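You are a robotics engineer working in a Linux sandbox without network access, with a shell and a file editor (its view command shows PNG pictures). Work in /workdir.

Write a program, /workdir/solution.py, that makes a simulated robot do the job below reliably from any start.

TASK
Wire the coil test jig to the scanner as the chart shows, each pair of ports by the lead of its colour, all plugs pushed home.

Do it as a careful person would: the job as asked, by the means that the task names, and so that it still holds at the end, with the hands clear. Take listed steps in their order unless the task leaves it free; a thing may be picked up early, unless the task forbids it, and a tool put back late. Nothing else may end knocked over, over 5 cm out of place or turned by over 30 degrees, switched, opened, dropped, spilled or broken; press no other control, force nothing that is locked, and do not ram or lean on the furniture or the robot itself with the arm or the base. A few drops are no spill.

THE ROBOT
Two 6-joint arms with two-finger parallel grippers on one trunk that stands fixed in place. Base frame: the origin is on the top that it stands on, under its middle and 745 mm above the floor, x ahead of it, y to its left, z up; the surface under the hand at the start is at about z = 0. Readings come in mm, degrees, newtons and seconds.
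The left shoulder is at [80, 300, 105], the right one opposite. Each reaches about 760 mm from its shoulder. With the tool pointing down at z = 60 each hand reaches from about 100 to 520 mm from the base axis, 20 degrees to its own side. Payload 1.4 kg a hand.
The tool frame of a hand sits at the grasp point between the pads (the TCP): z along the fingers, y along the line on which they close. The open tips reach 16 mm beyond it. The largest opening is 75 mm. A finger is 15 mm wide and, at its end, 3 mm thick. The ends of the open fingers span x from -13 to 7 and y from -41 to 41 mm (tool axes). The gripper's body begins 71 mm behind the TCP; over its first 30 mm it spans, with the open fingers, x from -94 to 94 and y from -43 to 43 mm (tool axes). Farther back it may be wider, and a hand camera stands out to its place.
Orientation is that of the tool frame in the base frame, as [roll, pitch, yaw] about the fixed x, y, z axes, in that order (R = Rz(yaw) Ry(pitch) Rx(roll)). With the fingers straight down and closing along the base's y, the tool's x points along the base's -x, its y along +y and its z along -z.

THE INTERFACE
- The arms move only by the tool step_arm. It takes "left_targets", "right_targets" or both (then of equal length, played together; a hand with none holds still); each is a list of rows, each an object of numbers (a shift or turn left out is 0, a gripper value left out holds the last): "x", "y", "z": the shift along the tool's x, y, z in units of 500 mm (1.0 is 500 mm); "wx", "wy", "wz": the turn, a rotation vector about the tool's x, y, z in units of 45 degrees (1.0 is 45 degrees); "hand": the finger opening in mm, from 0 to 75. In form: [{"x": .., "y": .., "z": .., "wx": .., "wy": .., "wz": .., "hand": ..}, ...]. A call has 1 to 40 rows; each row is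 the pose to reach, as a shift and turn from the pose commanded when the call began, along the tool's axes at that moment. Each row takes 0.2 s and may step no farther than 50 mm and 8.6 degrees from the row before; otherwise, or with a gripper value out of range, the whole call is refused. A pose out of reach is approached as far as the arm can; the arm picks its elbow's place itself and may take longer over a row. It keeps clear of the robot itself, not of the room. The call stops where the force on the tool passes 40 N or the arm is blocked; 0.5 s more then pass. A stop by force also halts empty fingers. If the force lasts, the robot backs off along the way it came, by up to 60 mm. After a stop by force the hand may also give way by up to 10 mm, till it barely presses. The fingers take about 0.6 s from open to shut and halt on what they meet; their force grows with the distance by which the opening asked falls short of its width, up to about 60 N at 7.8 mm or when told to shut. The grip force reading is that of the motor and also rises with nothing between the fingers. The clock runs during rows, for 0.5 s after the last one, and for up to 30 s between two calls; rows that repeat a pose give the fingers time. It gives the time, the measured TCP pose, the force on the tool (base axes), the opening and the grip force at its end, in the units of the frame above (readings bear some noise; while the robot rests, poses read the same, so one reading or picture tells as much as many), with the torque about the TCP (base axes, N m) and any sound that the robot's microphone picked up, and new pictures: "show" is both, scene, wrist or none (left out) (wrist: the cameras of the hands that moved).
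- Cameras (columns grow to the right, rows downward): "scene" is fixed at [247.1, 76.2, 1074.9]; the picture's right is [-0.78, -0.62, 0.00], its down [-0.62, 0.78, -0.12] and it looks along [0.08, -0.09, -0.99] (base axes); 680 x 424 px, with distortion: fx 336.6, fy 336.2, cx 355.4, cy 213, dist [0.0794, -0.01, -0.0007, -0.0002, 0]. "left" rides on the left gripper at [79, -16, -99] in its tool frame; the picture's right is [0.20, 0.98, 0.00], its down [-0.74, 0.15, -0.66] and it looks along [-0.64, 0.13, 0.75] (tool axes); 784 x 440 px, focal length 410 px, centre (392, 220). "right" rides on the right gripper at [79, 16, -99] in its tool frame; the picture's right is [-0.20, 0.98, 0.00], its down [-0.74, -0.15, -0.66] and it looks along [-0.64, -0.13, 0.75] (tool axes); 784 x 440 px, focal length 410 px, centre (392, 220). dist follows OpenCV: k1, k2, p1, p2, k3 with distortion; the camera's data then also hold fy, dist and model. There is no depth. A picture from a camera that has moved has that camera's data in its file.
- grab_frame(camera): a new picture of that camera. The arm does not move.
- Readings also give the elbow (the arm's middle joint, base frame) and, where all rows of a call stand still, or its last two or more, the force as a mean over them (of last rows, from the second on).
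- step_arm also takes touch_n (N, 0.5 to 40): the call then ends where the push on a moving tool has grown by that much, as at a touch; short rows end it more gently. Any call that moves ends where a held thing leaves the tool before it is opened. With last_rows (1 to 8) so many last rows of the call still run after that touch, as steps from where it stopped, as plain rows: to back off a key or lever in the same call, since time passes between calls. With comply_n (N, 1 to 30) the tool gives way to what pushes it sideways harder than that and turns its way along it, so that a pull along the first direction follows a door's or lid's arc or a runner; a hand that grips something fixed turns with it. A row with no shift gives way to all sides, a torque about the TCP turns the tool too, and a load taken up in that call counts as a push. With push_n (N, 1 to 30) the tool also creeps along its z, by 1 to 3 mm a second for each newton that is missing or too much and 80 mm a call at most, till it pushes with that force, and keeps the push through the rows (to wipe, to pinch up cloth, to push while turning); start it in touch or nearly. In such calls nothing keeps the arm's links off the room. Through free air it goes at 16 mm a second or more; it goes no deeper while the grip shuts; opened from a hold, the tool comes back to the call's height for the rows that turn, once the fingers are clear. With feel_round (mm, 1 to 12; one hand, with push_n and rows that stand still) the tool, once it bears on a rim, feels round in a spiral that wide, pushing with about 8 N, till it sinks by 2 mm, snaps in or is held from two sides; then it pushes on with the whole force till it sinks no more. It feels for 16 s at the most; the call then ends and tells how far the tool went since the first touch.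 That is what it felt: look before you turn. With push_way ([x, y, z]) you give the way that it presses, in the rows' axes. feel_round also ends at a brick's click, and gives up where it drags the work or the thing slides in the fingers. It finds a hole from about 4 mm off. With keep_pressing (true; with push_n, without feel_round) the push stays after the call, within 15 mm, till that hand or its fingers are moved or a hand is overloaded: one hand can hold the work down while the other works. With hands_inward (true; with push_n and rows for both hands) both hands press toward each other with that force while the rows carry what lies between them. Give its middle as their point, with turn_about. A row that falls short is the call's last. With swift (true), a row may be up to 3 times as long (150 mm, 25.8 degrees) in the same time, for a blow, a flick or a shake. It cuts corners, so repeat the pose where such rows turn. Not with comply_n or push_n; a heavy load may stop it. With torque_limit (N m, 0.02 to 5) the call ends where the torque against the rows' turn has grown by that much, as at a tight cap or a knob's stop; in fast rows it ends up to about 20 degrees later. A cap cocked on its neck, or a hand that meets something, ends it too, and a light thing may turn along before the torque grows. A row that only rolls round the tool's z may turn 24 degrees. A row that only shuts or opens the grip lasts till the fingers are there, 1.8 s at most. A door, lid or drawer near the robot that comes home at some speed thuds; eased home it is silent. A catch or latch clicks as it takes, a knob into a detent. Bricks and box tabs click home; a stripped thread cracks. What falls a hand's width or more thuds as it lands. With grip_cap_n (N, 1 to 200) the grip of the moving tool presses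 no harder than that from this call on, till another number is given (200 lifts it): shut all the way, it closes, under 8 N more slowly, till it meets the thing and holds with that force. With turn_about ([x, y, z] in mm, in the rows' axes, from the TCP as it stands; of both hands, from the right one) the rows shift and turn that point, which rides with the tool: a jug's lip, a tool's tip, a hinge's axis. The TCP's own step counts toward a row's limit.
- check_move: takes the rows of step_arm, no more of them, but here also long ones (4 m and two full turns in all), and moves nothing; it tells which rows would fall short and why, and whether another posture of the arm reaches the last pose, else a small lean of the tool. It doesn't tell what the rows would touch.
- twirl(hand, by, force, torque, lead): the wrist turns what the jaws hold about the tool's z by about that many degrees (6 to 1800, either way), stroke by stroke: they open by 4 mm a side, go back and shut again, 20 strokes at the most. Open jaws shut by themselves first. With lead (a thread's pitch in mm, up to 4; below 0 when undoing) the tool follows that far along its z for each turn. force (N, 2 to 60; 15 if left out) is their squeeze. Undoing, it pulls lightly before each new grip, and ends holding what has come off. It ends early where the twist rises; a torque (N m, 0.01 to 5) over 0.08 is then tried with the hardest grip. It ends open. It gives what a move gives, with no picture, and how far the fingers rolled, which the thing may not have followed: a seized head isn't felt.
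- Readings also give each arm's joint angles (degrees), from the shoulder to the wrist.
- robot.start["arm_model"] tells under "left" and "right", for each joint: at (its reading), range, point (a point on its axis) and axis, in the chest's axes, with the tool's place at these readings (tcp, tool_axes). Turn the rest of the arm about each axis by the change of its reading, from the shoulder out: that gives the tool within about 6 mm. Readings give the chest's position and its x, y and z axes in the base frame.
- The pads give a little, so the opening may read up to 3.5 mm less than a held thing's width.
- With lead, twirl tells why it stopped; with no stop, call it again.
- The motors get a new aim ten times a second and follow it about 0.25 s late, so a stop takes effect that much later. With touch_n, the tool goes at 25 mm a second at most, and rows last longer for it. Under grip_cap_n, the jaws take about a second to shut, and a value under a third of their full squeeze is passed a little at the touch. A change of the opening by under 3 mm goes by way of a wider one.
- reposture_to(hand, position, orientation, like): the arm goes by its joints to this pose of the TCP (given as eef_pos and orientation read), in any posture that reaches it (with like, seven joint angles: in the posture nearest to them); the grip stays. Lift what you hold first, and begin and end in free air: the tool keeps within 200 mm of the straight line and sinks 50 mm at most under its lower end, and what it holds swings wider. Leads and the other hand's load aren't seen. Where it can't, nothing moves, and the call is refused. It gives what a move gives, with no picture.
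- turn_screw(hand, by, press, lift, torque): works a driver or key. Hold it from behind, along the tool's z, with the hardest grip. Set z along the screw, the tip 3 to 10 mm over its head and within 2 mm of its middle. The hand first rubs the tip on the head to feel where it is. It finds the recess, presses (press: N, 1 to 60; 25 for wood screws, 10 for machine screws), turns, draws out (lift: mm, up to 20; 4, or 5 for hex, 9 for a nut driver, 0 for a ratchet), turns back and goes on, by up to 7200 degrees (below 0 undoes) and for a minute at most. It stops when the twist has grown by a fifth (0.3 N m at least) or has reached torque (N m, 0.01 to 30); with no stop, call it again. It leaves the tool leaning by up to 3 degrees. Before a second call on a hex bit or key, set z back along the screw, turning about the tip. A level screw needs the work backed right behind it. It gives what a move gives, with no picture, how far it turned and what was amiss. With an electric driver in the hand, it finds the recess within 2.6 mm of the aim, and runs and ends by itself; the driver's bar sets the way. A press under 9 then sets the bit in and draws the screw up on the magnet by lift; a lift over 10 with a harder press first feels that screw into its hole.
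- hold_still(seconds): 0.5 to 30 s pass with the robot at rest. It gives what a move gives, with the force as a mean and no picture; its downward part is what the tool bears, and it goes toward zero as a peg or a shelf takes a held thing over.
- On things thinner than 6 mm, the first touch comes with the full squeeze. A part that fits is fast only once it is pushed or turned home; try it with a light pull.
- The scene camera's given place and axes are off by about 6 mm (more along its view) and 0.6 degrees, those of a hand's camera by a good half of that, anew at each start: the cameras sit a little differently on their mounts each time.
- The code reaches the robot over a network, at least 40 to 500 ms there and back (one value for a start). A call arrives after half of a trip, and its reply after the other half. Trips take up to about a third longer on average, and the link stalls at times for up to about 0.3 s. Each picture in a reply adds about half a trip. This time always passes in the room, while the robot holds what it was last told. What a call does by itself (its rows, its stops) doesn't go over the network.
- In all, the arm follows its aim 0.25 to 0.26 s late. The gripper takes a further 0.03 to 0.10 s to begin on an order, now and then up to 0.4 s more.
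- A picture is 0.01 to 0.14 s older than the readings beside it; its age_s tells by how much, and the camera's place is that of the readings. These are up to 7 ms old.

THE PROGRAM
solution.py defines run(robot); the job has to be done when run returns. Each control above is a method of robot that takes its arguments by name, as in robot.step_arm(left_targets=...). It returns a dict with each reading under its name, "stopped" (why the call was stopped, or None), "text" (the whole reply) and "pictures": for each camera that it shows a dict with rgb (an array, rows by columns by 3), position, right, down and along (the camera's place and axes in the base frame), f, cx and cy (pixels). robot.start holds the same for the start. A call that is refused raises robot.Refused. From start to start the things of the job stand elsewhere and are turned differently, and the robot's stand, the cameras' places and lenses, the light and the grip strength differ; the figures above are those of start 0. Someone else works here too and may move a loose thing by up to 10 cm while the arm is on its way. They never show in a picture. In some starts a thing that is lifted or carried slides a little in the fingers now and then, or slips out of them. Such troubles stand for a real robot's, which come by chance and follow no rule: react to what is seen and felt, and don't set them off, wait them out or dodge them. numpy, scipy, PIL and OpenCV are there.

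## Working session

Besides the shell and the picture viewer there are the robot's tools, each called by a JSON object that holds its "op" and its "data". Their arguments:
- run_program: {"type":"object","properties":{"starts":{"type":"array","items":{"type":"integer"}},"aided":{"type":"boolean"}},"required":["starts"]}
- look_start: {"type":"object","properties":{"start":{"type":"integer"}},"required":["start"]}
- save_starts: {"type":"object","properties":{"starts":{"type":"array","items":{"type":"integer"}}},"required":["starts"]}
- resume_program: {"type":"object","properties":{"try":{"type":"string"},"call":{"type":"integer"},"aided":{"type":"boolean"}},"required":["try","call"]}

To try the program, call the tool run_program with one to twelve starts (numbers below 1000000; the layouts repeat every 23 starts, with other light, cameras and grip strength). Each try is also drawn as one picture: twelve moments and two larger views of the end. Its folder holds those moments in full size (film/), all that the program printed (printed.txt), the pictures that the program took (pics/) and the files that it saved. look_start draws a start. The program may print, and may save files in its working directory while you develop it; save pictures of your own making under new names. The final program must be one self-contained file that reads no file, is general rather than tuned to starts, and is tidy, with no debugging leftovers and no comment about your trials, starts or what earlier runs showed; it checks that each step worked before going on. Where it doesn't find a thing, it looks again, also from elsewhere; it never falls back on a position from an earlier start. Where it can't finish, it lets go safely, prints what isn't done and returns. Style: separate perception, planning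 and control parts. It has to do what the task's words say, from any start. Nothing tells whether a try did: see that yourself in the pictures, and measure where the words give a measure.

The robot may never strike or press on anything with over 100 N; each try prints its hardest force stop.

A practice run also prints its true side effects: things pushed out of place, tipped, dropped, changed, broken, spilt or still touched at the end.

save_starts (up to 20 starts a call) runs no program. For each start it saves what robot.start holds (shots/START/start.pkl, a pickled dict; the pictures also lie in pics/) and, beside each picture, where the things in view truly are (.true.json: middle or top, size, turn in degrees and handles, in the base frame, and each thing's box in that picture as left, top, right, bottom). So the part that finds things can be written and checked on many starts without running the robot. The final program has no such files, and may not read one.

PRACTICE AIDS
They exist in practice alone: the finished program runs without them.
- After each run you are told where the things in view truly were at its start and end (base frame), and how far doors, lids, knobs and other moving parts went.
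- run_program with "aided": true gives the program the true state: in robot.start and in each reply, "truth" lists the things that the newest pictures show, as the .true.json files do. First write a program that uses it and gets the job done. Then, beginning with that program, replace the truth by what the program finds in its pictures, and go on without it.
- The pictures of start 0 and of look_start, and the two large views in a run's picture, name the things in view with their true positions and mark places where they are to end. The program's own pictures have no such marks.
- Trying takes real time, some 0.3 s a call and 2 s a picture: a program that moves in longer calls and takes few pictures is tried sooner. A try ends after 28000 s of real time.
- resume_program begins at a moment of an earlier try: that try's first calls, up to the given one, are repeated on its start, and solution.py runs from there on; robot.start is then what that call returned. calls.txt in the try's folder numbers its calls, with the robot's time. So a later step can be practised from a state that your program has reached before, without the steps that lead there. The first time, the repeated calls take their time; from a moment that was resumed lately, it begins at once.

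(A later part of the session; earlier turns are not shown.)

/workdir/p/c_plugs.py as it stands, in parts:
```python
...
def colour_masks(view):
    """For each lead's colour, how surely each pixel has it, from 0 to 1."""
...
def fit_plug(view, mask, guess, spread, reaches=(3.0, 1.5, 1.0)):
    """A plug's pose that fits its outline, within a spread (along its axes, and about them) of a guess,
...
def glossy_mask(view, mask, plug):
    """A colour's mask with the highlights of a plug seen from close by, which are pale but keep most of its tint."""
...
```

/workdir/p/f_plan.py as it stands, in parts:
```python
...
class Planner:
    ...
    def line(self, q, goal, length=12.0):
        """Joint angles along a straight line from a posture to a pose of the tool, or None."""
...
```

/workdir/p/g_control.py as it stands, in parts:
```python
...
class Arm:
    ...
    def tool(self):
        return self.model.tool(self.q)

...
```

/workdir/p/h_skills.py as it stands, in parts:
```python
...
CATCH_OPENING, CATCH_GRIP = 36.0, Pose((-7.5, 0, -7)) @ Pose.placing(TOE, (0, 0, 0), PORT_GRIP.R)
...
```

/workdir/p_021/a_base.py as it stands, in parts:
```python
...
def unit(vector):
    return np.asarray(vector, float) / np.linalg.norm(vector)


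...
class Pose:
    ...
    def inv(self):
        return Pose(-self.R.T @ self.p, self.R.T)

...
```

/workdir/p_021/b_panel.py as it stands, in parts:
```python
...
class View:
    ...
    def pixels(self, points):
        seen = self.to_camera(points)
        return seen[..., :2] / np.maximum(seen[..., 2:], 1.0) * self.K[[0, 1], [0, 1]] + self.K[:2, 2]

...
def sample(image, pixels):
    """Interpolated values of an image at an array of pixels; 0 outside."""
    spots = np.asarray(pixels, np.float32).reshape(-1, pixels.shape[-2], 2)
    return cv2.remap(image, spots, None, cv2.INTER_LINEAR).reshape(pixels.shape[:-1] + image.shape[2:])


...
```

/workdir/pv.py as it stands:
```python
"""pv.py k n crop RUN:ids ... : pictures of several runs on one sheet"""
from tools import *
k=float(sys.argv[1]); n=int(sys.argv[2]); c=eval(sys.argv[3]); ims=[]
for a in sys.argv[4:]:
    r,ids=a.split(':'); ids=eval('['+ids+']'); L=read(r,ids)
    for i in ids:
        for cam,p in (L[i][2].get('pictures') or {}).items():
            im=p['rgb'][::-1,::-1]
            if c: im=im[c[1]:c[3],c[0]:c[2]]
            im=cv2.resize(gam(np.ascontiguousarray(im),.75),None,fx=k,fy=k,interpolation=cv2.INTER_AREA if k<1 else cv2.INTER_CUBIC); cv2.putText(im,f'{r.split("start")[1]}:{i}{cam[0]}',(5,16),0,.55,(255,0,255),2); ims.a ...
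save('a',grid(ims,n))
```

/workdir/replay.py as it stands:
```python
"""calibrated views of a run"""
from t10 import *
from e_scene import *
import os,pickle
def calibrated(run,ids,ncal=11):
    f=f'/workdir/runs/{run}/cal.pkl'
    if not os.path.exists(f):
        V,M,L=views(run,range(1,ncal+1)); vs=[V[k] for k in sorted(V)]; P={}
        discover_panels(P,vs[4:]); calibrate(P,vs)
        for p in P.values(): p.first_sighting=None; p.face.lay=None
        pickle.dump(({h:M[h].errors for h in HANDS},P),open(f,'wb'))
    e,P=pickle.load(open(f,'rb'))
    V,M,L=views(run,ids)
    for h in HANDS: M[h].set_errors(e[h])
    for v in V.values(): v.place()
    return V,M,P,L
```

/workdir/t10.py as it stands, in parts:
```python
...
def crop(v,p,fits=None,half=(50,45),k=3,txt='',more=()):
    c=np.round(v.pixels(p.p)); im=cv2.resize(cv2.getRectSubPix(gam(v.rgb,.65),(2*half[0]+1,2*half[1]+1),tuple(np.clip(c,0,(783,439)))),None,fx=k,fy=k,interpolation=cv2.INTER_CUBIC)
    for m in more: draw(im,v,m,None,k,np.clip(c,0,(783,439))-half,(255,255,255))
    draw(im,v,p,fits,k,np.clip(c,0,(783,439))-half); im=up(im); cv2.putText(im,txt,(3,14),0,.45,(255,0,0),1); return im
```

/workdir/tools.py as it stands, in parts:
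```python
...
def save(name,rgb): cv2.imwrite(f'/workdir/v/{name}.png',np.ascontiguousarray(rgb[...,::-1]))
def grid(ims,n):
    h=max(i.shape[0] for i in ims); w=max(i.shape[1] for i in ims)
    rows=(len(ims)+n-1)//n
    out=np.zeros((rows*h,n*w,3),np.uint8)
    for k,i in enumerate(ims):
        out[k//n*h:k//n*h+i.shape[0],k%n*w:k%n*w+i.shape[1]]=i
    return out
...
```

```bash
cd /workdir; for s in 3 12 1 16; do echo == $s; sed -n '/hoisted/,$p' runs/023_start$s/dev.txt | grep -vE "push|line" | cut -c1-150; done
```

```text
== 3
   80.6 #25 r hoisted [ 305.7 -161.   625.9] [ 0.9 -0.2  1. ]
   88.8 #27 l hanging [269.2  52.3 102.8] [ -6.4  23.1 -11. ] [-0.   0.7  1.6] score 0.9
   88.8 #28 l hanging None [-6.2 -0.1 -6.7] [ 0.   0.3 -1.8] score 0.9
   88.8 #29 l hanging None [-5.8  2.6 -2.7] [-0.  -0.  -0.8] score 1.0
   88.8 #30 l hanging None [-5.7 14.  -4.5] [-0.   0.3  0.7] score 1.0
   88.8 #31 l hanging None [-6.1 13.7 -5.3] [-0.   0.2  0.5] score 1.0
   94.0 #33 l hanging None [-6.  10.9 -5.4] [-0.   0.3  0.3] score 1.0
   94.0 #34 l hanging None [-5.9 10.9 -5.5] [-0.   0.4  0.3] score 1.0
   94.0 #35 l hanging None [-6.  11.  -5.3] [-0.   0.3  0.3] score 1.0
   94.0 #36 l hanging None [-6.1 11.  -5.2] [-0.   0.3  0.3] score 1.0
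   94.0 #37 l hanging None [-6.1 11.  -5.3] [-0.   0.3  0.3] score 1.0
   99.3 #39 l hanging None [-5.9 10.8 -5.5] [-0.   0.4  0.1] score 1.0
   99.3 #40 l hanging None [-5.9 10.8 -5.5] [-0.   0.4  0.2] score 1.0
   99.3 #41 l hanging None [-5.9 10.7 -5.5] [-0.   0.5  0.2] score 1.0
   99.3 #42 l hanging None [-5.6 10.5 -6. ] [-0.   0.4  0.3] score 1.0
   99.3 #43 l hanging None [-6.1 10.9 -5.3] [-0.   0.2  0.1] score 1.0
  106.8 #44 l from above [-2.   5.7  8.3] [-0.  -0.5  1.6] score 0.9
  108.8 #45 l catch [-0.1  0.2 -0.9] [ 0.  -1.   1.5] share 0.9 miss [ 1.   0.9 26.2]
  110.5 #46 l catch [-1.1 -0.5  0.9] [ 0.  -0.3  1.5] share 0.8 miss [ 2.1 -0.6  8.3]
  112.1 #47 l catch [-2.  -0.1 -0.8] [-0.   6.3  2.3] share 0.8 miss [3.1 0.2 0.7]
  113.8 #48 l catch [-1.3 -0.2  0.3] [-0.   7.1  2.9] share 0.8 miss [ 2.7  0.1 -0.4]
  115.4 #49 l catch [-0.3  0.1 -0.1] [-0.   7.7  3.5] share 0.8 miss [ 1.7 -0.3 -0.3]
  117.0 #50 l gripped 11.0
  117.0 #51 l   held [ 0.6 -0.6 -9.8] [-0.  13.8 -0.9] share 0.6 w 11.0
  133.2 #61 r   held [-1.7  0.5  0.4] [0.  0.2 0.5] share 0.7 w 10.8
  133.2 #61 l   held [-2.1 -0.7  0.3] [ 0.  -0.7 -0.5] share 0.5 w 11.0
  136.9 #63 r   held [-1.4 -0.2  0.5] [ 0.  -0.5 -0.5] share 0.6 w 10.8
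  136.9 #63 r panel [-0.  -0.6  0.6] [ 0.1  0.  -0.4]
  139.6 #64 r   held [ 0.5  0.2 -0. ] [ 0.  -0.1  0.5] share 0.6 w 10.8
  141.3 #65 r   held [-1.2  0.1 -0.2] [-0.   0.7 -0.1] share 0.6 w 10.8
  154.8 #77 r SEATED red scanner
  162.9 #80 l   held [-3.4 -0.6  1.3] [ 0.  -0.9 -0.2] share 0.4 w 11.0
  162.9 #80 l panel [ 1.9  0.  -0.4] [ 0.  -0.1 -0.1]
  165.8 #81 l   held [ 0.5  0.1 -0.2] [0.  0.3 0.1] share 0.4 w 11.0
  167.5 #82 l   held [-1.4 -0.4  0.2] [-0.  -0.1 -0.2] share 0.4 w 11.0
  172.0 #86 l MISSED [0. 0.] False
  173.5 #87 l   held [-0.9 -0.5  0.5] [-0.  -0.5 -0.3] share 0.4 w 11.0
  178.1 #91 l MISSED [0.5 1. ] False
  179.6 #92 l   held [ 1.4  0.6 -0.4] [0.  0.2 0.4] share 0.4 w 11.0
  186.8 #98 l MISSED [-1.  2.] False
  188.3 #99 l   held [ 0.   0.2 -0.3] [0.  0.3 0.2] share 0.4 w 11.0
  193.7 #104 l MISSED [ 1.5 -2. ] False
  195.1 #105 l   held [-0.2 -0.2  0.2] [-0.  -0.2 -0.2] share 0.4 w 11.0
  201.6 #111 l MISSED [2.  2.5] False
  203.2 #112 l   held [-1.  -0.4  0.3] [-0.  -0.2 -0.3] share 0.4 w 11.0
  207.7 #116 l MISSED [1.5 3.5] False
  209.2 #117 l   held [ 0.4  0.3 -0.6] [0.  0.6 0.3] share 0.4 w 11.0
  213.7 #121 l MISSED [-1. -4.] False
  215.2 #122 l   held [-0.6 -0.   0.2] [-0.  -0.2  0.1] share 0.4 w 11.0
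  219.9 #126 l MISSED [-2.5  0.5] False
  221.4 #127 l   held [ 0.8  0.4 -0.2] [-0.   0.1  0.3] share 0.4 w 11.0
  229.4 #134 l MISSED [ 0.  -0.5] False
  232.9 #136 l TROUBLE the plug does not go home
== 12
   85.0 #28 r hoisted [302.6   2.2 623.7] [ 0.6 -1.1 -1.1]
   93.3 #30 l hanging [266.3  49.7 109.3] [-18.6  -6.6  -8.2] [ 0.   1.9 -7.8] score 1.0
   93.3 #31 l hanging None [-18.4   2.4  -8.6] [ 0.   1.8 -6.2] score 1.0
   93.3 #32 l hanging None [-18.3   5.9 -11. ] [ 0.   1.8 -6. ] score 1.0
   93.3 #33 l hanging None [-18.3   5.8 -11.1] [ 0.   1.8 -6. ] score 1.0
   93.3 #34 l hanging None [-18.4   5.8 -11. ] [ 0.   1.8 -6.1] score 1.0
   98.3 #36 l hanging None [-18.4   5.7 -10.9] [ 0.   1.7 -5.9] score 1.0
   98.3 #37 l hanging None [-18.4   5.7 -10.8] [ 0.   1.7 -5.9] score 1.0
   98.3 #38 l hanging None [-18.4   5.7 -10.8] [ 0.   1.7 -5.9] score 1.0
   98.3 #39 l hanging None [-18.3   5.7 -10.9] [ 0.   1.8 -6. ] score 1.0
   98.3 #40 l hanging None [-18.2   5.6 -11. ] [ 0.   1.8 -6. ] score 1.0
  103.5 #42 l hanging None [-18.1   5.8 -11.3] [ 0.   1.8 -6.1] score 1.0
  103.5 #43 l hanging None [-18.1   5.8 -11.3] [ 0.   1.9 -6.1] score 1.0
  103.5 #44 l hanging None [-18.1   5.9 -11.2] [ 0.   1.8 -6. ] score 1.0
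  103.5 #45 l hanging None [-18.1   5.9 -11.3] [ 0.   1.7 -5.9] score 1.0
  103.5 #46 l hanging None [-18.1   5.9 -11.1] [ 0.   1.7 -6. ] score 1.0
  110.8 #47 l from above [-2.   2.9  5.7] [-0.   3.5 -4.8] score 0.9
  112.8 #48 l catch [ 1.4 -0.2 -0.8] [ 0.   2.9 -5.4] share 0.9 miss [ 1.   2.  25.2]
  114.4 #49 l catch [ 0.8 -0.5  0. ] [ 0.   5.5 -4.8] share 0.7 miss [ 0.2  0.9 10.1]
  116.1 #50 l catch [-1.1 -0.3  1.1] [ 0.   3.3 -4.9] share 0.7 miss [ 0.6  0.4 -1.2]
  117.7 #51 l gripped 10.7
  117.7 #52 l   held [-2.8 -0.7 -8.2] [-0.  12.  -0.5] share 0.7 w 10.7
  133.5 #62 r   held [-1.3 -0.5 -0.6] [-0.   1.3 -1. ] share 0.7 w 11.0
  133.5 #62 l   held [ -4.2  -1.  -11.7] [-0.  15.2 -0.7] share 0.4 w 10.7
  137.1 #64 r   held [1.6 0.  0.1] [-0.  -0.9  0.2] share 0.5 w 11.0
  137.1 #64 r panel [-3.  -0.3 -1.7] [-0.3 -0.3 -0.3]
  139.8 #65 r   held [-0.1  0.1  0.2] [-0.  -0.3  0.2] share 0.5 w 11.0
  141.4 #66 r   held [-0.3  0.1 -0.1] [0.  0.3 0.1] share 0.5 w 11.0
  158.0 #80 r SEATED red scanner
  158.0 #80 r TROUBLE the plug sits askew in the fingers
== 1
   88.2 #26 r hoisted [ 303.2 -218.8  626.9] [-0.3  0.3  0.5]
   96.7 #28 l hanging [270.8  55.8 106.7] [-8.   2.8 -1.7] [  0.    1.  -11.8] score 1.0
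   96.7 #29 l hanging None [-10.3  16.5  -8.4] [  0.    1.6 -10.3] score 1.0
   96.7 #30 l hanging None [-8.3 26.1 14.8] [-0.  -0.6 -9.3] score 0.9
   96.7 #31 l hanging None [-10.1  -0.7 -13.9] [  0.    2.2 -12.2] score 1.0
   96.7 #32 l hanging None [-10.7  37.2  14.8] [ 0.   1.2 -7.6] score 1.0
  102.9 #34 l hanging None [-8.7 15.2  0.9] [  0.    1.7 -10.5] score 1.0
  102.9 #35 l hanging None [-9.1 17.9  1.4] [ 0.   1.9 -9.5] score 1.0
  102.9 #36 l hanging None [-9.3 18.4  3.8] [  0.    2.3 -10.3] score 1.0
  102.9 #37 l hanging None [-9.9 17.2  2.5] [ 0.   2.2 -9.9] score 1.0
  102.9 #38 l hanging None [-9.6 18.3  3.4] [  0.    1.8 -10.1] score 1.0
  109.4 #40 l hanging None [-9.4 18.   3.1] [  0.    2.2 -10.2] score 1.0
  109.4 #41 l hanging None [-9.3 18.   3. ] [  0.    2.1 -10.2] score 1.0
  109.4 #42 l hanging None [-9.2 18.   2.9] [  0.    2.2 -10.2] score 1.0
  109.4 #43 l hanging None [-9.2 18.   2.9] [  0.    2.1 -10.2] score 1.0
  109.4 #44 l hanging None [-9.1 17.8  2.7] [  0.    2.3 -10.2] score 1.0
  118.2 #45 l from above [-3.3  2.8  5.3] [-0.   5.9 -7. ] score 0.9
  120.5 #46 l catch [ 4.9 -1.1 -1.4] [ 0.   6.  -7.5] share 0.4 miss [-3.1  1.4 25. ]
  122.3 #47 l catch [-2.5 -1.1  3.5] [0.  0.  7.9] share 0.3 miss [1.6 2.8 4.4]
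  124.1 #48 l catch [ 1.1 -0.4 -0. ] [-0.   2.6  8.3] share 0.4 miss [-0.6  0.   1. ]
  126.0 #49 l gripped 10.8
  126.0 #50 l   held [ -3.   -0.4 -12.4] [-0.  10.8 -0.5] share 0.6 w 10.8
  143.7 #60 r   held [-1.3  0.4  0.2] [-0.  -0.   0.7] share 0.7 w 10.2
  143.7 #60 l   held [-2.7 -0.4  1.6] [-0.  -1.6  0.1] share 0.4 w 10.8
  147.8 #62 r   held [-1.7  1.   0. ] [0.  0.6 0.9] share 0.8 w 10.5
  147.8 #62 r panel [-0.2 -1.8 -0. ] [-0.  -0.  -0.4]
  150.7 #63 r   held [ 0.4  0.  -0. ] [-0.  -0.1  0.2] share 0.8 w 10.5
  152.6 #64 r   held [-0.9  0.1  0.1] [-0.   0.2 -0.1] share 0.8 w 10.5
  167.8 #76 r SEATED yellow scanner
  171.4 #78 l   held [-0.8  1.1  6.2] [-0.  -7.7  1.3] share 0.6 w 10.8
  171.4 #78 l panel [0.7 1.3 0.9] [-0.1 -0.1  0.4]
  174.3 #79 l   held [-1.1  0.  -0.1] [0.  0.4 0.3] share 0.6 w 10.8
  176.2 #80 l   held [ 0.   0.1 -0. ] [0.  0.1 0.1] share 0.7 w 10.8
  192.2 #92 l SEATED yellow jig
  199.1 #94 l loose
== 16
   80.5 #25 r hoisted [ 303.1 -219.7  627.4] [ 0.2  0.2 -0.2]
   88.7 #27 l hanging [267.1  49.9 107.1] [-14.8  13.2 -11. ] [-0.   1.4  0.1] score 0.9
   88.7 #28 l hanging None [-19.1  38.8 -41.6] [-0.   2.8  5. ] score 0.9
   88.7 #29 l hanging None [-14.8 -15.6 -10.6] [ 0.   1.6 -4.3] score 0.9
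   88.7 #30 l hanging None [-16.8 -46.   22.6] [-0.  -2.  -8.6] score 0.9
   88.7 #31 l hanging None [-13.9   7.2 -10.9] [ 0.   1.3 -0.8] score 0.9
   93.8 #33 l hanging None [-14.9   6.2 -11.1] [ 0.   0.9 -0.4] score 0.9
   93.8 #34 l hanging None [-16.5  27.4 -30.2] [-0.   2.8  2.7] score 0.9
   93.8 #35 l hanging None [-14.2 -14.6  -6.8] [ 0.   0.9 -4.1] score 0.9
   93.8 #36 l hanging None [-14.8 -37.1   9. ] [-0.  -1.3 -6.9] score 0.9
   93.8 #37 l hanging None [-14.4   0.9 -10.9] [ 0.   1.7 -1.7] score 0.9
   99.1 #39 l hanging None [-14.6  -7.   -7.7] [ 0.   1.4 -3. ] score 0.9
   99.1 #40 l hanging None [-15.   19.7 -25.9] [-0.   1.2  1.6] score 1.0
   99.1 #41 l hanging None [-14.6   3.  -14.3] [ 0.   1.4 -1.4] score 0.9
   99.1 #42 l hanging None [-14.8 -26.8   3.3] [-0.  -0.2 -5.7] score 1.0
   99.1 #43 l hanging None [-14.6 -14.4  -3.9] [ 0.   0.6 -3.8] score 0.9
  106.5 #44 l from above [-1.1 18.2 -1.7] [ 0.  -0.8 -0. ] score 0.9
  108.8 #45 l catch [-0.7 -0.7  0. ] [-0.  -0.9 -0.7] share 0.8 miss [ 3.2  2.6 25.1]
  110.4 #46 l catch [-1.1  0.3  0.1] [-0.  -0.6 -0.7] share 0.7 miss [ 1.3 -1.5  9.9]
  112.1 #47 l catch [-0.6 -0.2 -1. ] [-0.   6.3  0.2] share 0.8 miss [ 1.1 -1.   1.7]
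  113.7 #48 l gripped 10.9
  113.7 #49 l   held [-2.3 -0.6 -8.9] [-0.  13.4 -1. ] share 0.7 w 10.9
  129.4 #59 r   held [-1.3 -0.2 -0.1] [-0.   0.5 -0.4] share 0.6 w 10.9
  129.4 #59 l   held [-1.2 -0.5  1.5] [ 0.  -1.7 -0.3] share 0.4 w 10.9
  133.2 #61 r   held [-0.5  0.2  0.2] [-0.  -0.2  0.1] share 0.6 w 10.9
  133.2 #61 r panel [ 0.2  0.1 -0.2] [ 0.   0.2 -0.3]
  135.9 #62 r   held [-0.3  0.  -0. ] [-0.   0.1 -0. ] share 0.6 w 10.9
  137.5 #63 r   held [ 0.3 -0.1 -0.1] [-0.   0.  -0.1] share 0.6 w 10.9
  154.0 #77 r SEATED yellow scanner
  157.3 #79 l   held [-0.4  0.1  0.2] [-0.  -0.3  0.1] share 0.4 w 10.9
  157.3 #79 l panel [-0.1  1.2 -0.2] [0.1 0.2 0.1]
  160.0 #80 l   held [-0.2 -0.2  1.9] [ 0.  -2.2 -0.1] share 0.4 w 10.9
  161.7 #81 l   held [-1.6  1.3  7.6] [-0.  -9.6  1.8] share 0.6 w 10.9
  175.1 #93 l SEATED yellow jig
  181.8 #95 l loose
```

```bash
cd /workdir; export OMP_NUM_THREADS=1; python pv.py 1.7 6 '(300,200,490,400)' 023_start3:44,45,46,47,49,51,61,81 023_start16:46,47,49,59,80,81 023_start12:50,52,62; cp v/a.png v/b.png; python pv.py .9 3 None 023_start3:52,58,60 023_start12:53,59,61 023_start1:51,57,59
```

```text
(no output)
```

View /workdir/v/b.png

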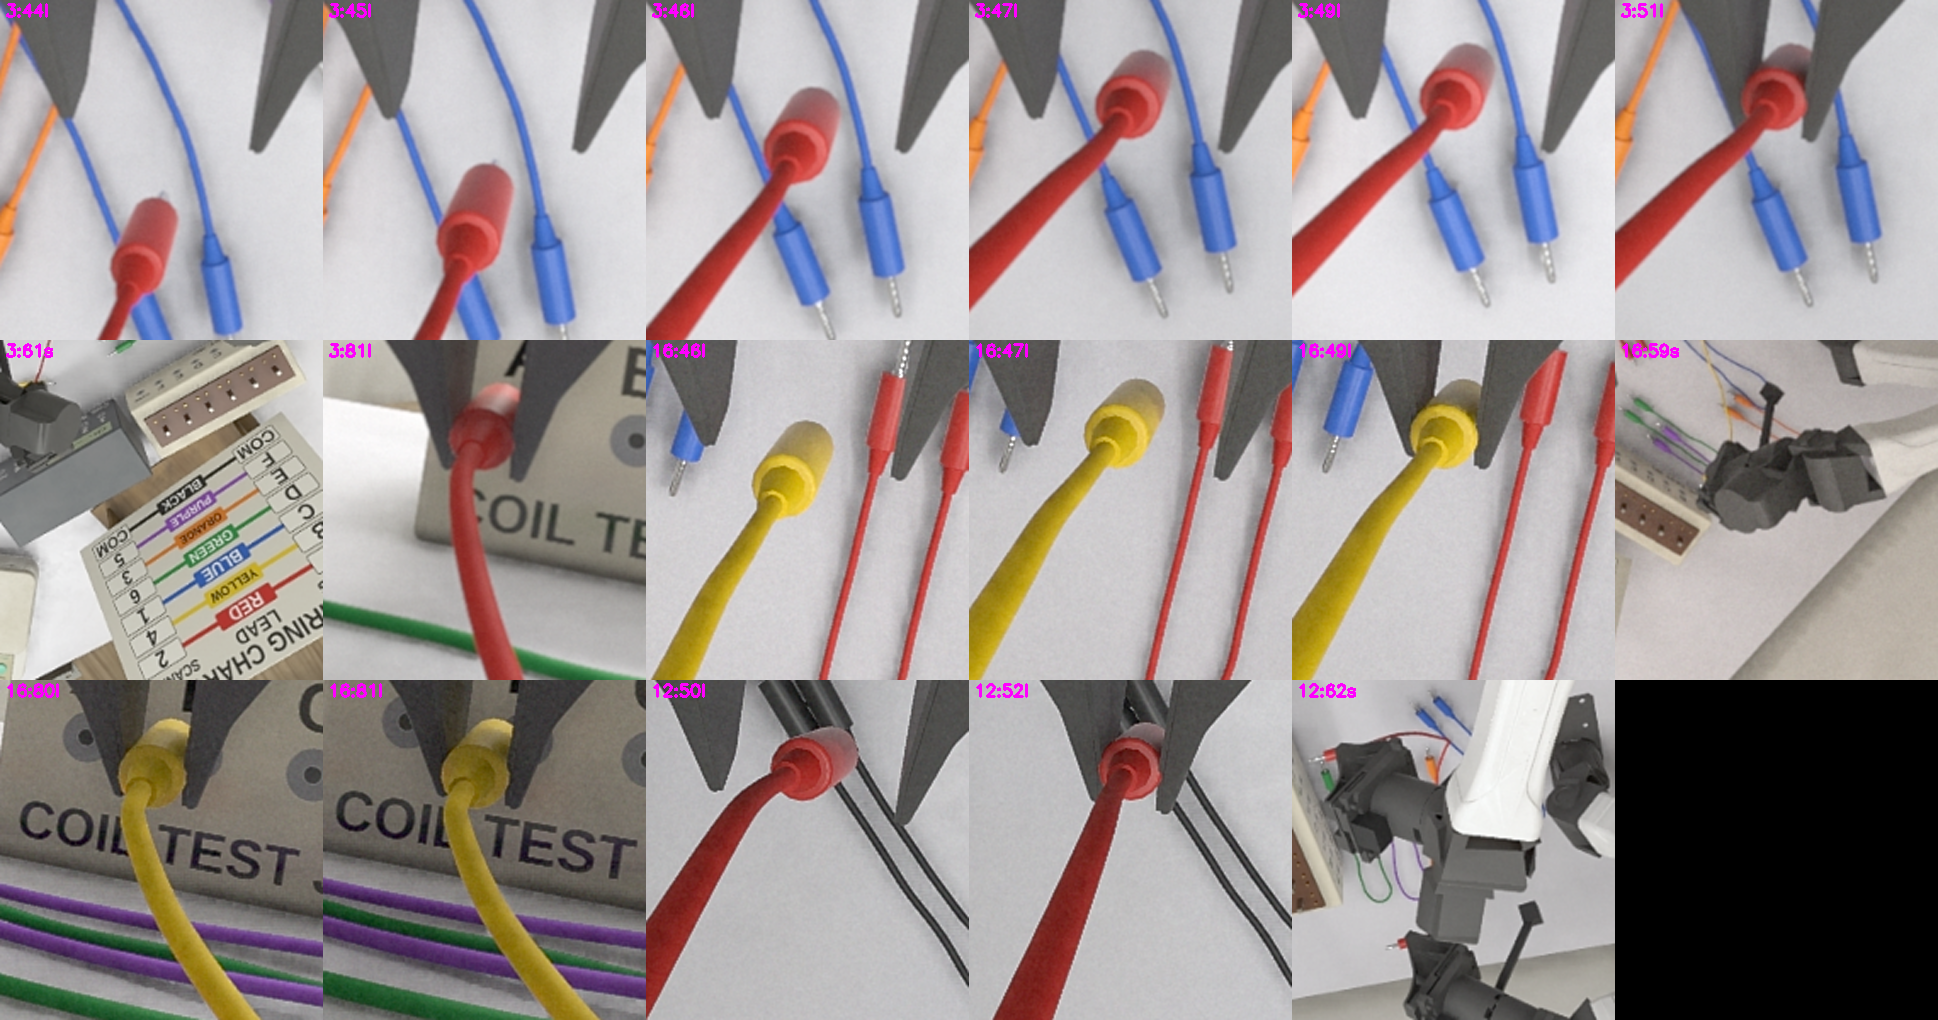

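```bash
cd /workdir; export OMP_NUM_THREADS=1; for s in 3 12 1 16; do grep -B1 SEATED runs/023_start$s/dev.txt | grep push | cut -c1-130; done; cat > x6.py <<'E'
from replay import *
from i_job import *
import matplotlib; matplotlib.use('Agg'); import matplotlib.pyplot as plt
cases=[('023_start3','red','left',[51,80,81,82]),('023_start16','yellow','left',[49,79,80,81]),('023_start12','red','left',[52,61]),('023_start1','yellow','left',[50,78])]
fig,ax=plt.subplots(3,4,figsize=(18,10)); ax=ax.ravel(); n=0
for run,c,h,ids in cases:
    V,M,P,L=calibrated(run,ids)
    for i in ids:
        v=V[i,h]; g=v.tool@CATCH_GRIP.inv(); m=colour_masks(v)[c]
        p,f=fit_plug(v,m,g,[3,3,3,.01,.2,1],(4,2.5,1.5,1))
        rgb=cv2.GaussianBlur(v.rgb,(0,0),.6).astype(np.float32); t=rgb-rgb.mean(2,keepdims=True)
        a,b=v.pixels(p([[-14.5,0,0],[14.5,0,6.2]])); s=np.arange(0,60,.5); d=unit(b-a); line=(a+s[:,None]*d)[None]
        for k,col in enumerate('rgb'): ax[n].plot(s,sample(rgb,line)[0,:,k],col)
        ax[n].plot(s,100*sample(glossy_mask(v,m,p).astype(np.float32),line)[0],'k'); ax[n].axvline(np.linalg.norm(b-a)); ax[n].set_title(f'{run} {i}'); n+=1
plt.tight_layout(); plt.savefig('v/a.png',dpi=80)
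E
python x6.py
```

```text
  151.3 #75 r   push 17.5 9.0 0 [17.  -2.5  0.5] F [-12.5  -2.3   1.5] lean [-0.1  0.2  0.1] 10.8 snap
  154.4 #78 r   push 21.4 13 7 [22.8 -3.1 -0.1] F [-12.2   2.3   2. ] lean [-0.8  0.8 -0.5] 11.0 snap
  163.9 #74 r   push 20.6 9.0 0 [19.4 -2.1  0.3] F [-15.7  -0.7  -0.2] lean [-0.2 -0.4  0. ] 10.5 snap
  188.3 #90 l   push 16.2 9.0 0 [17.6  1.4  0.8] F [-13.6   2.7   1.5] lean [ 0.2 -0.4  0.1] 10.8 snap
  150.3 #75 r   push 16.8 11.5 7 [18.6 -1.   1. ] F [-12.6   0.6   0.2] lean [-0.1  0.7 -0.7] 10.9 snap
  171.5 #91 l   push 19.8 9.0 0 [19.   0.3  1.4] F [-16.   0.   1.] lean [ 0.1 -0.5  0.2] 10.9 snapTraceback (most recent call last):
  File "/workdir/x6.py", line 3, in <module>
    import matplotlib; matplotlib.use('Agg'); import matplotlib.pyplot as plt
    ^^^^^^^^^^^^^^^^^
ModuleNotFoundError: No module named 'matplotlib'
```

View /workdir/v/a.png

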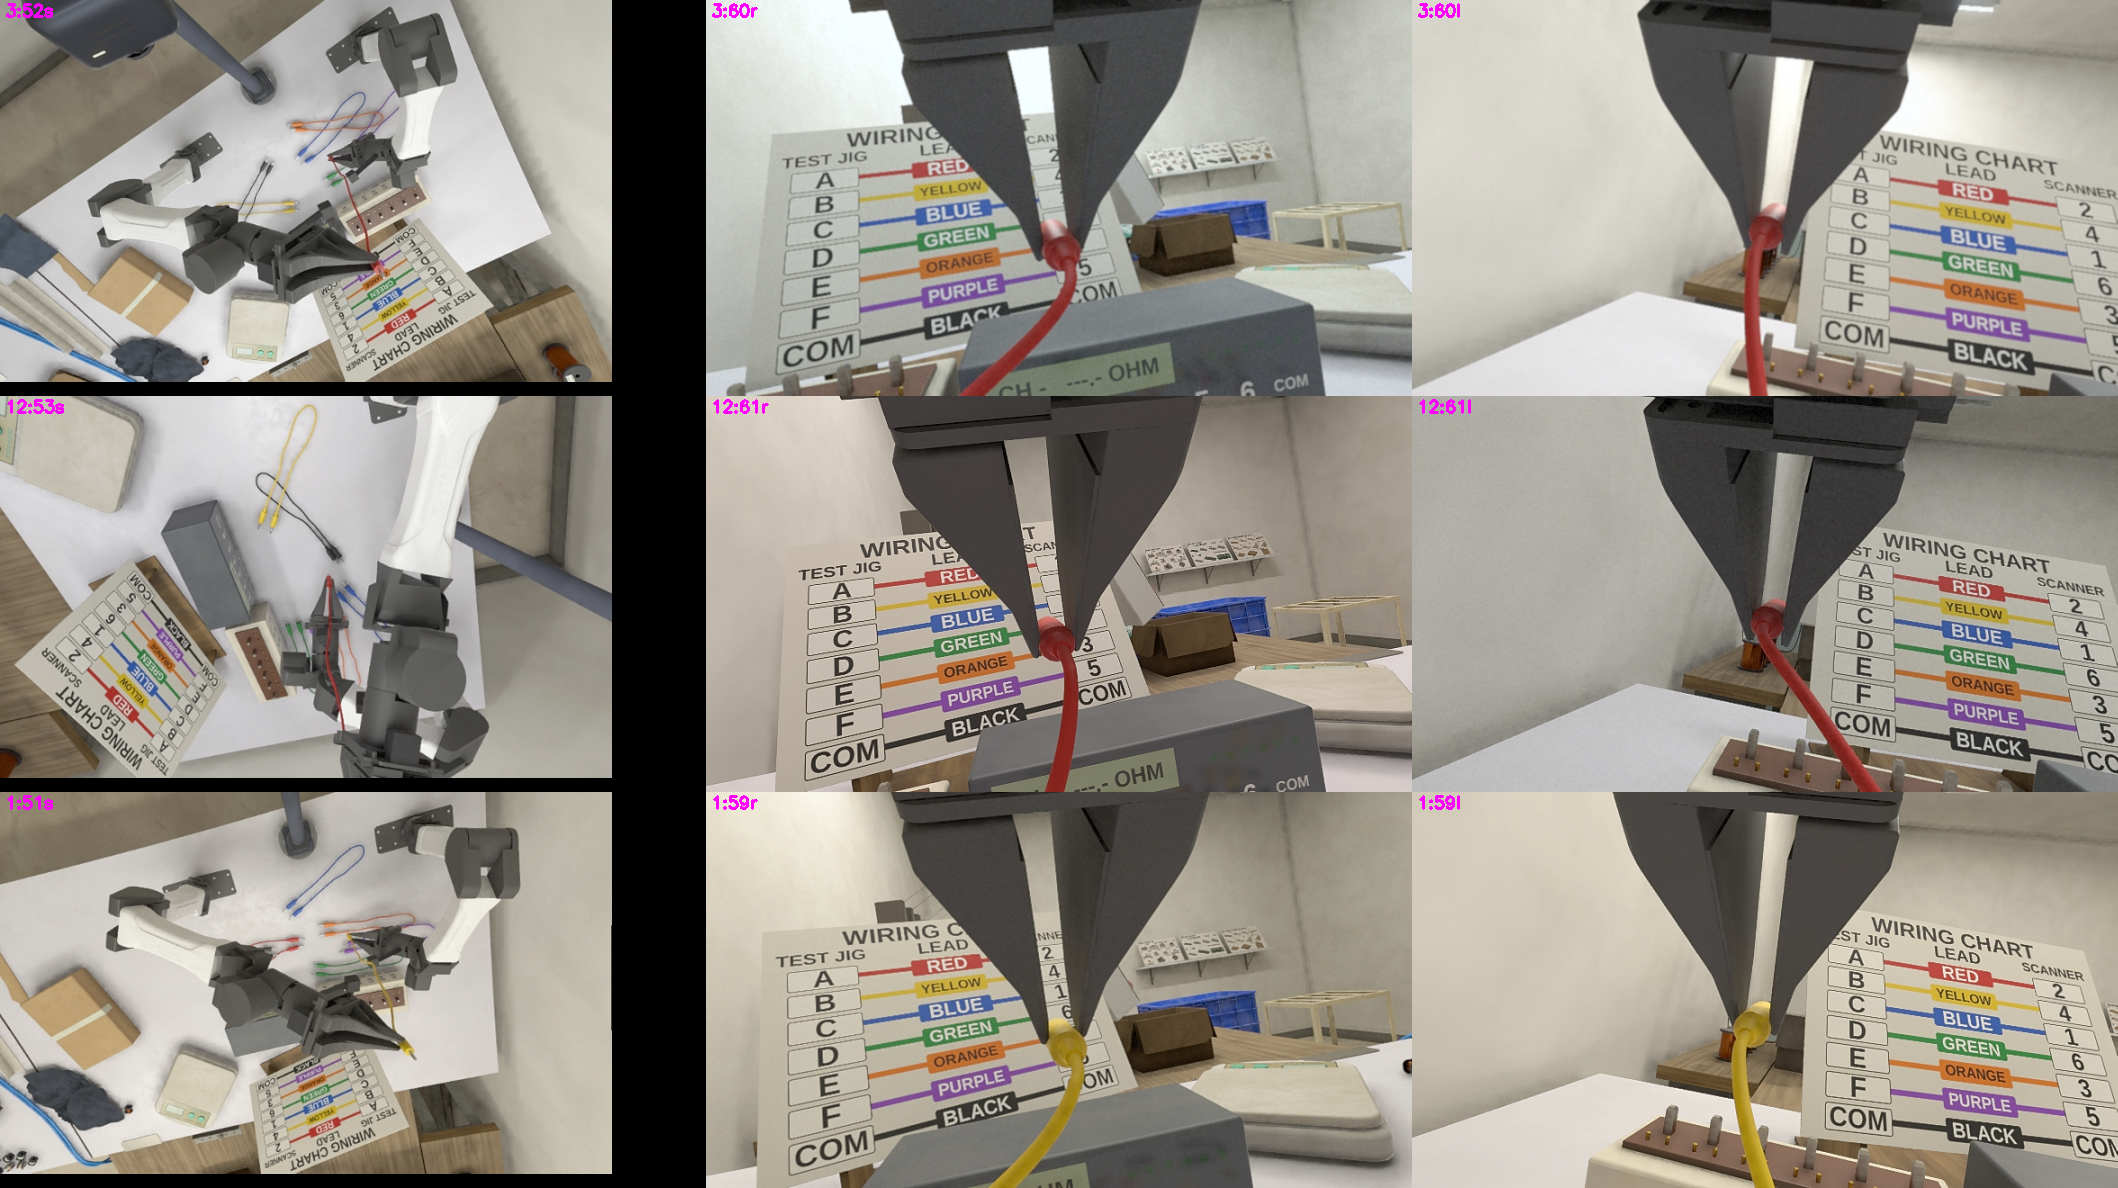

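```bash
cd /workdir; export OMP_NUM_THREADS=1; cat > x6.py <<'E'
from replay import *
from i_job import *
cases=[('023_start3','red','left',[51,80,81,82]),('023_start16','yellow','left',[49,79,80,81]),('023_start12','red','left',[52,61]),('023_start1','yellow','left',[50,78])]
ims=[]
for run,c,h,ids in cases:
    V,M,P,L=calibrated(run,ids)
    for i in ids:
        v=V[i,h]; g=v.tool@CATCH_GRIP.inv(); m=colour_masks(v)[c]
        p,f=fit_plug(v,m,g,[3,3,3,.01,.2,1],(4,2.5,1.5,1))
        rgb=cv2.GaussianBlur(v.rgb,(0,0),.6).astype(np.float32)
        a,b=v.pixels(p([[-14.5,0,0],[14.5,0,6.2]])); s=np.arange(0,60,.5); d=unit(b-a); line=(a+s[:,None]*d)[None]
        im=np.full((305,300,3),255,np.uint8)
        for y,col in [(sample(rgb,line)[0,:,k],tuple(255*int(j==k) for j in range(3))) for k in range(3)]+[(100*sample(glossy_mask(v,m,p).astype(np.float32),line)[0],(0,0,0))]:
            cv2.polylines(im,[np.c_[s*5,290-y].astype(np.int32)],False,col,1,cv2.LINE_AA)
        x=int(5*np.linalg.norm(b-a)); cv2.line(im,(x,0),(x,300),(128,128,128))
        ims.append(np.hstack([crop(v,p,f,(30,30),5,f'{run[9:]}:{i}'),im]))
save('a',grid(ims,3))
E
python x6.py
```

```text
(no output)
```

View /workdir/v/a.png

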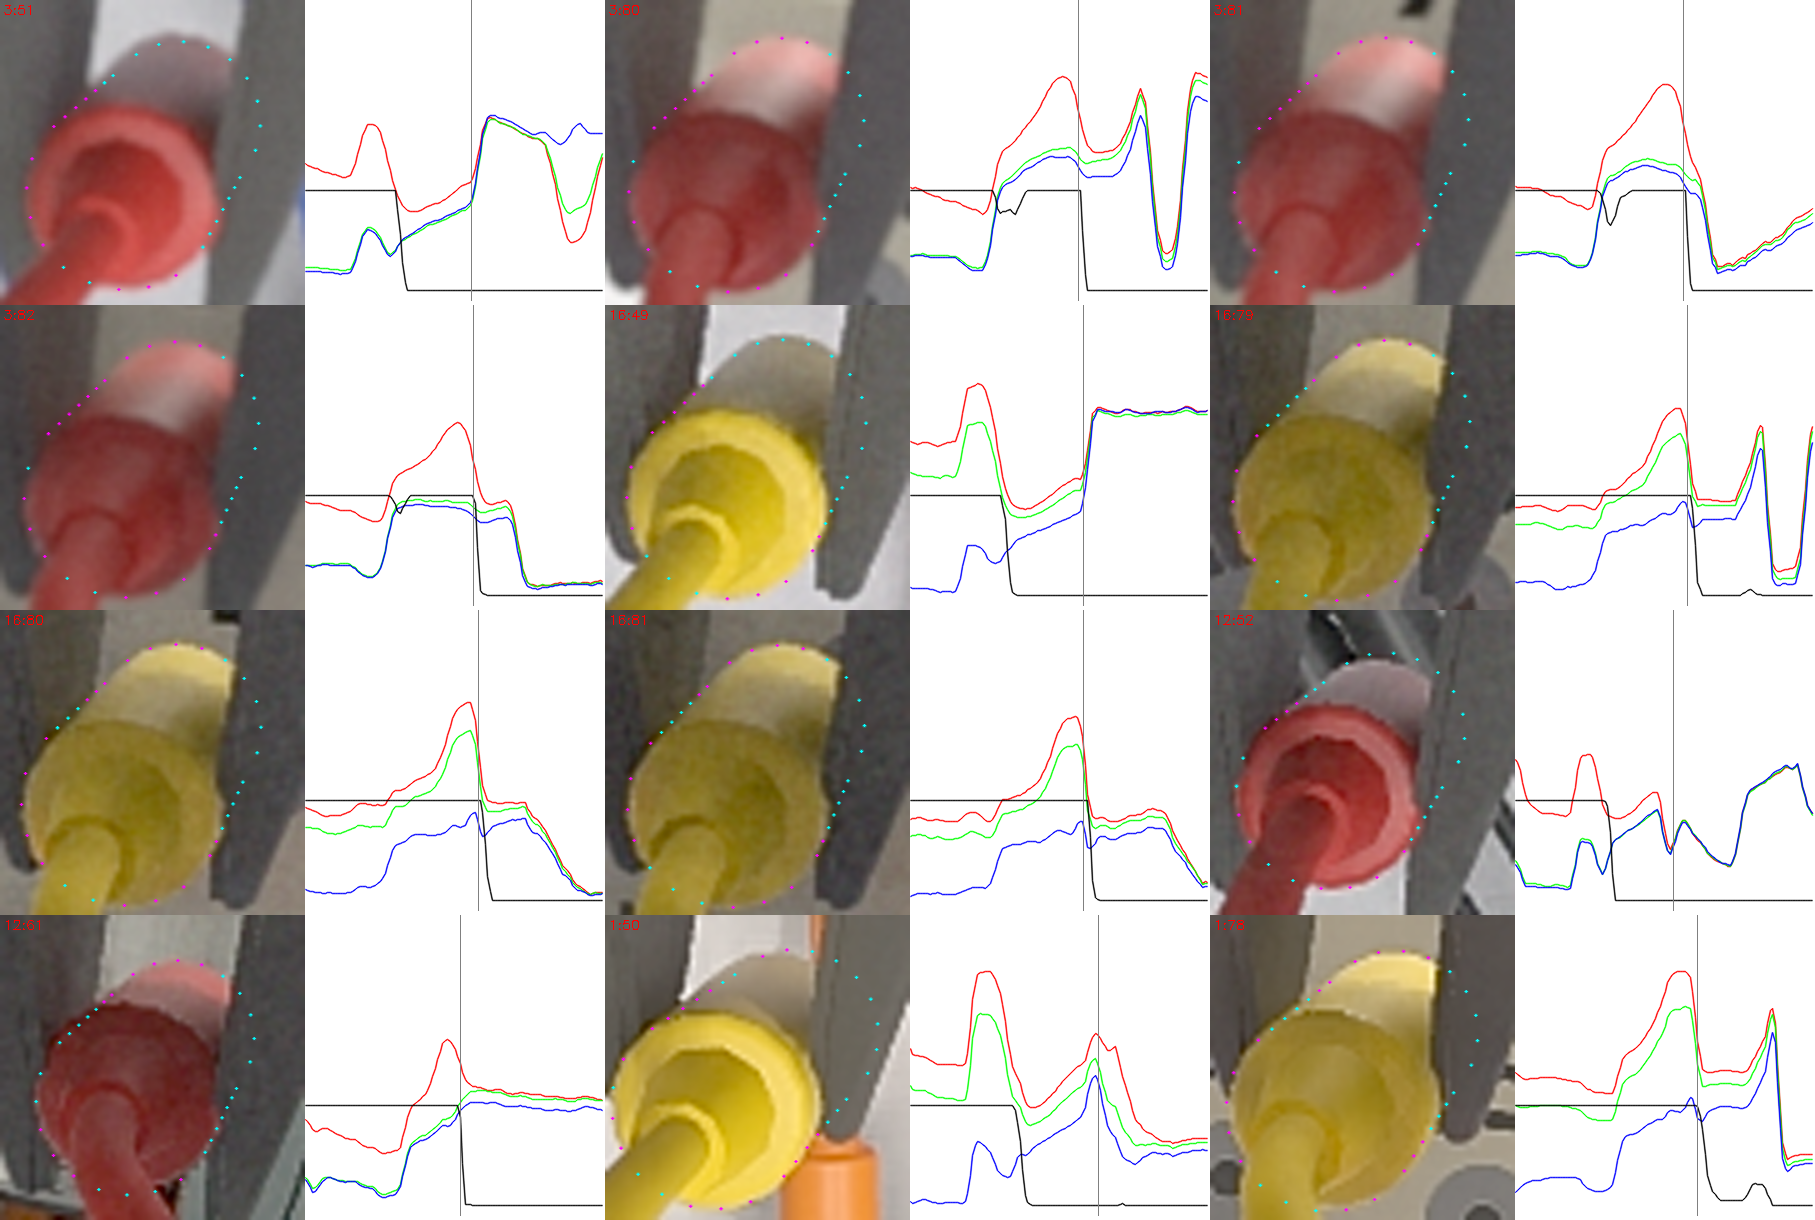

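```bash
cd /workdir; export OMP_NUM_THREADS=1; python evo.py 023_start1 ':' 1.2; cp v/a.png v/b.png; python evo.py 023_start16 ':' 1.2; python - <<'E'
import cv2,numpy as np
cv2.imwrite('/workdir/v/a.png',np.vstack([cv2.imread('/workdir/v/b.png'),cv2.imread('/workdir/v/a.png')]))
E
```

```text
(no output)
```

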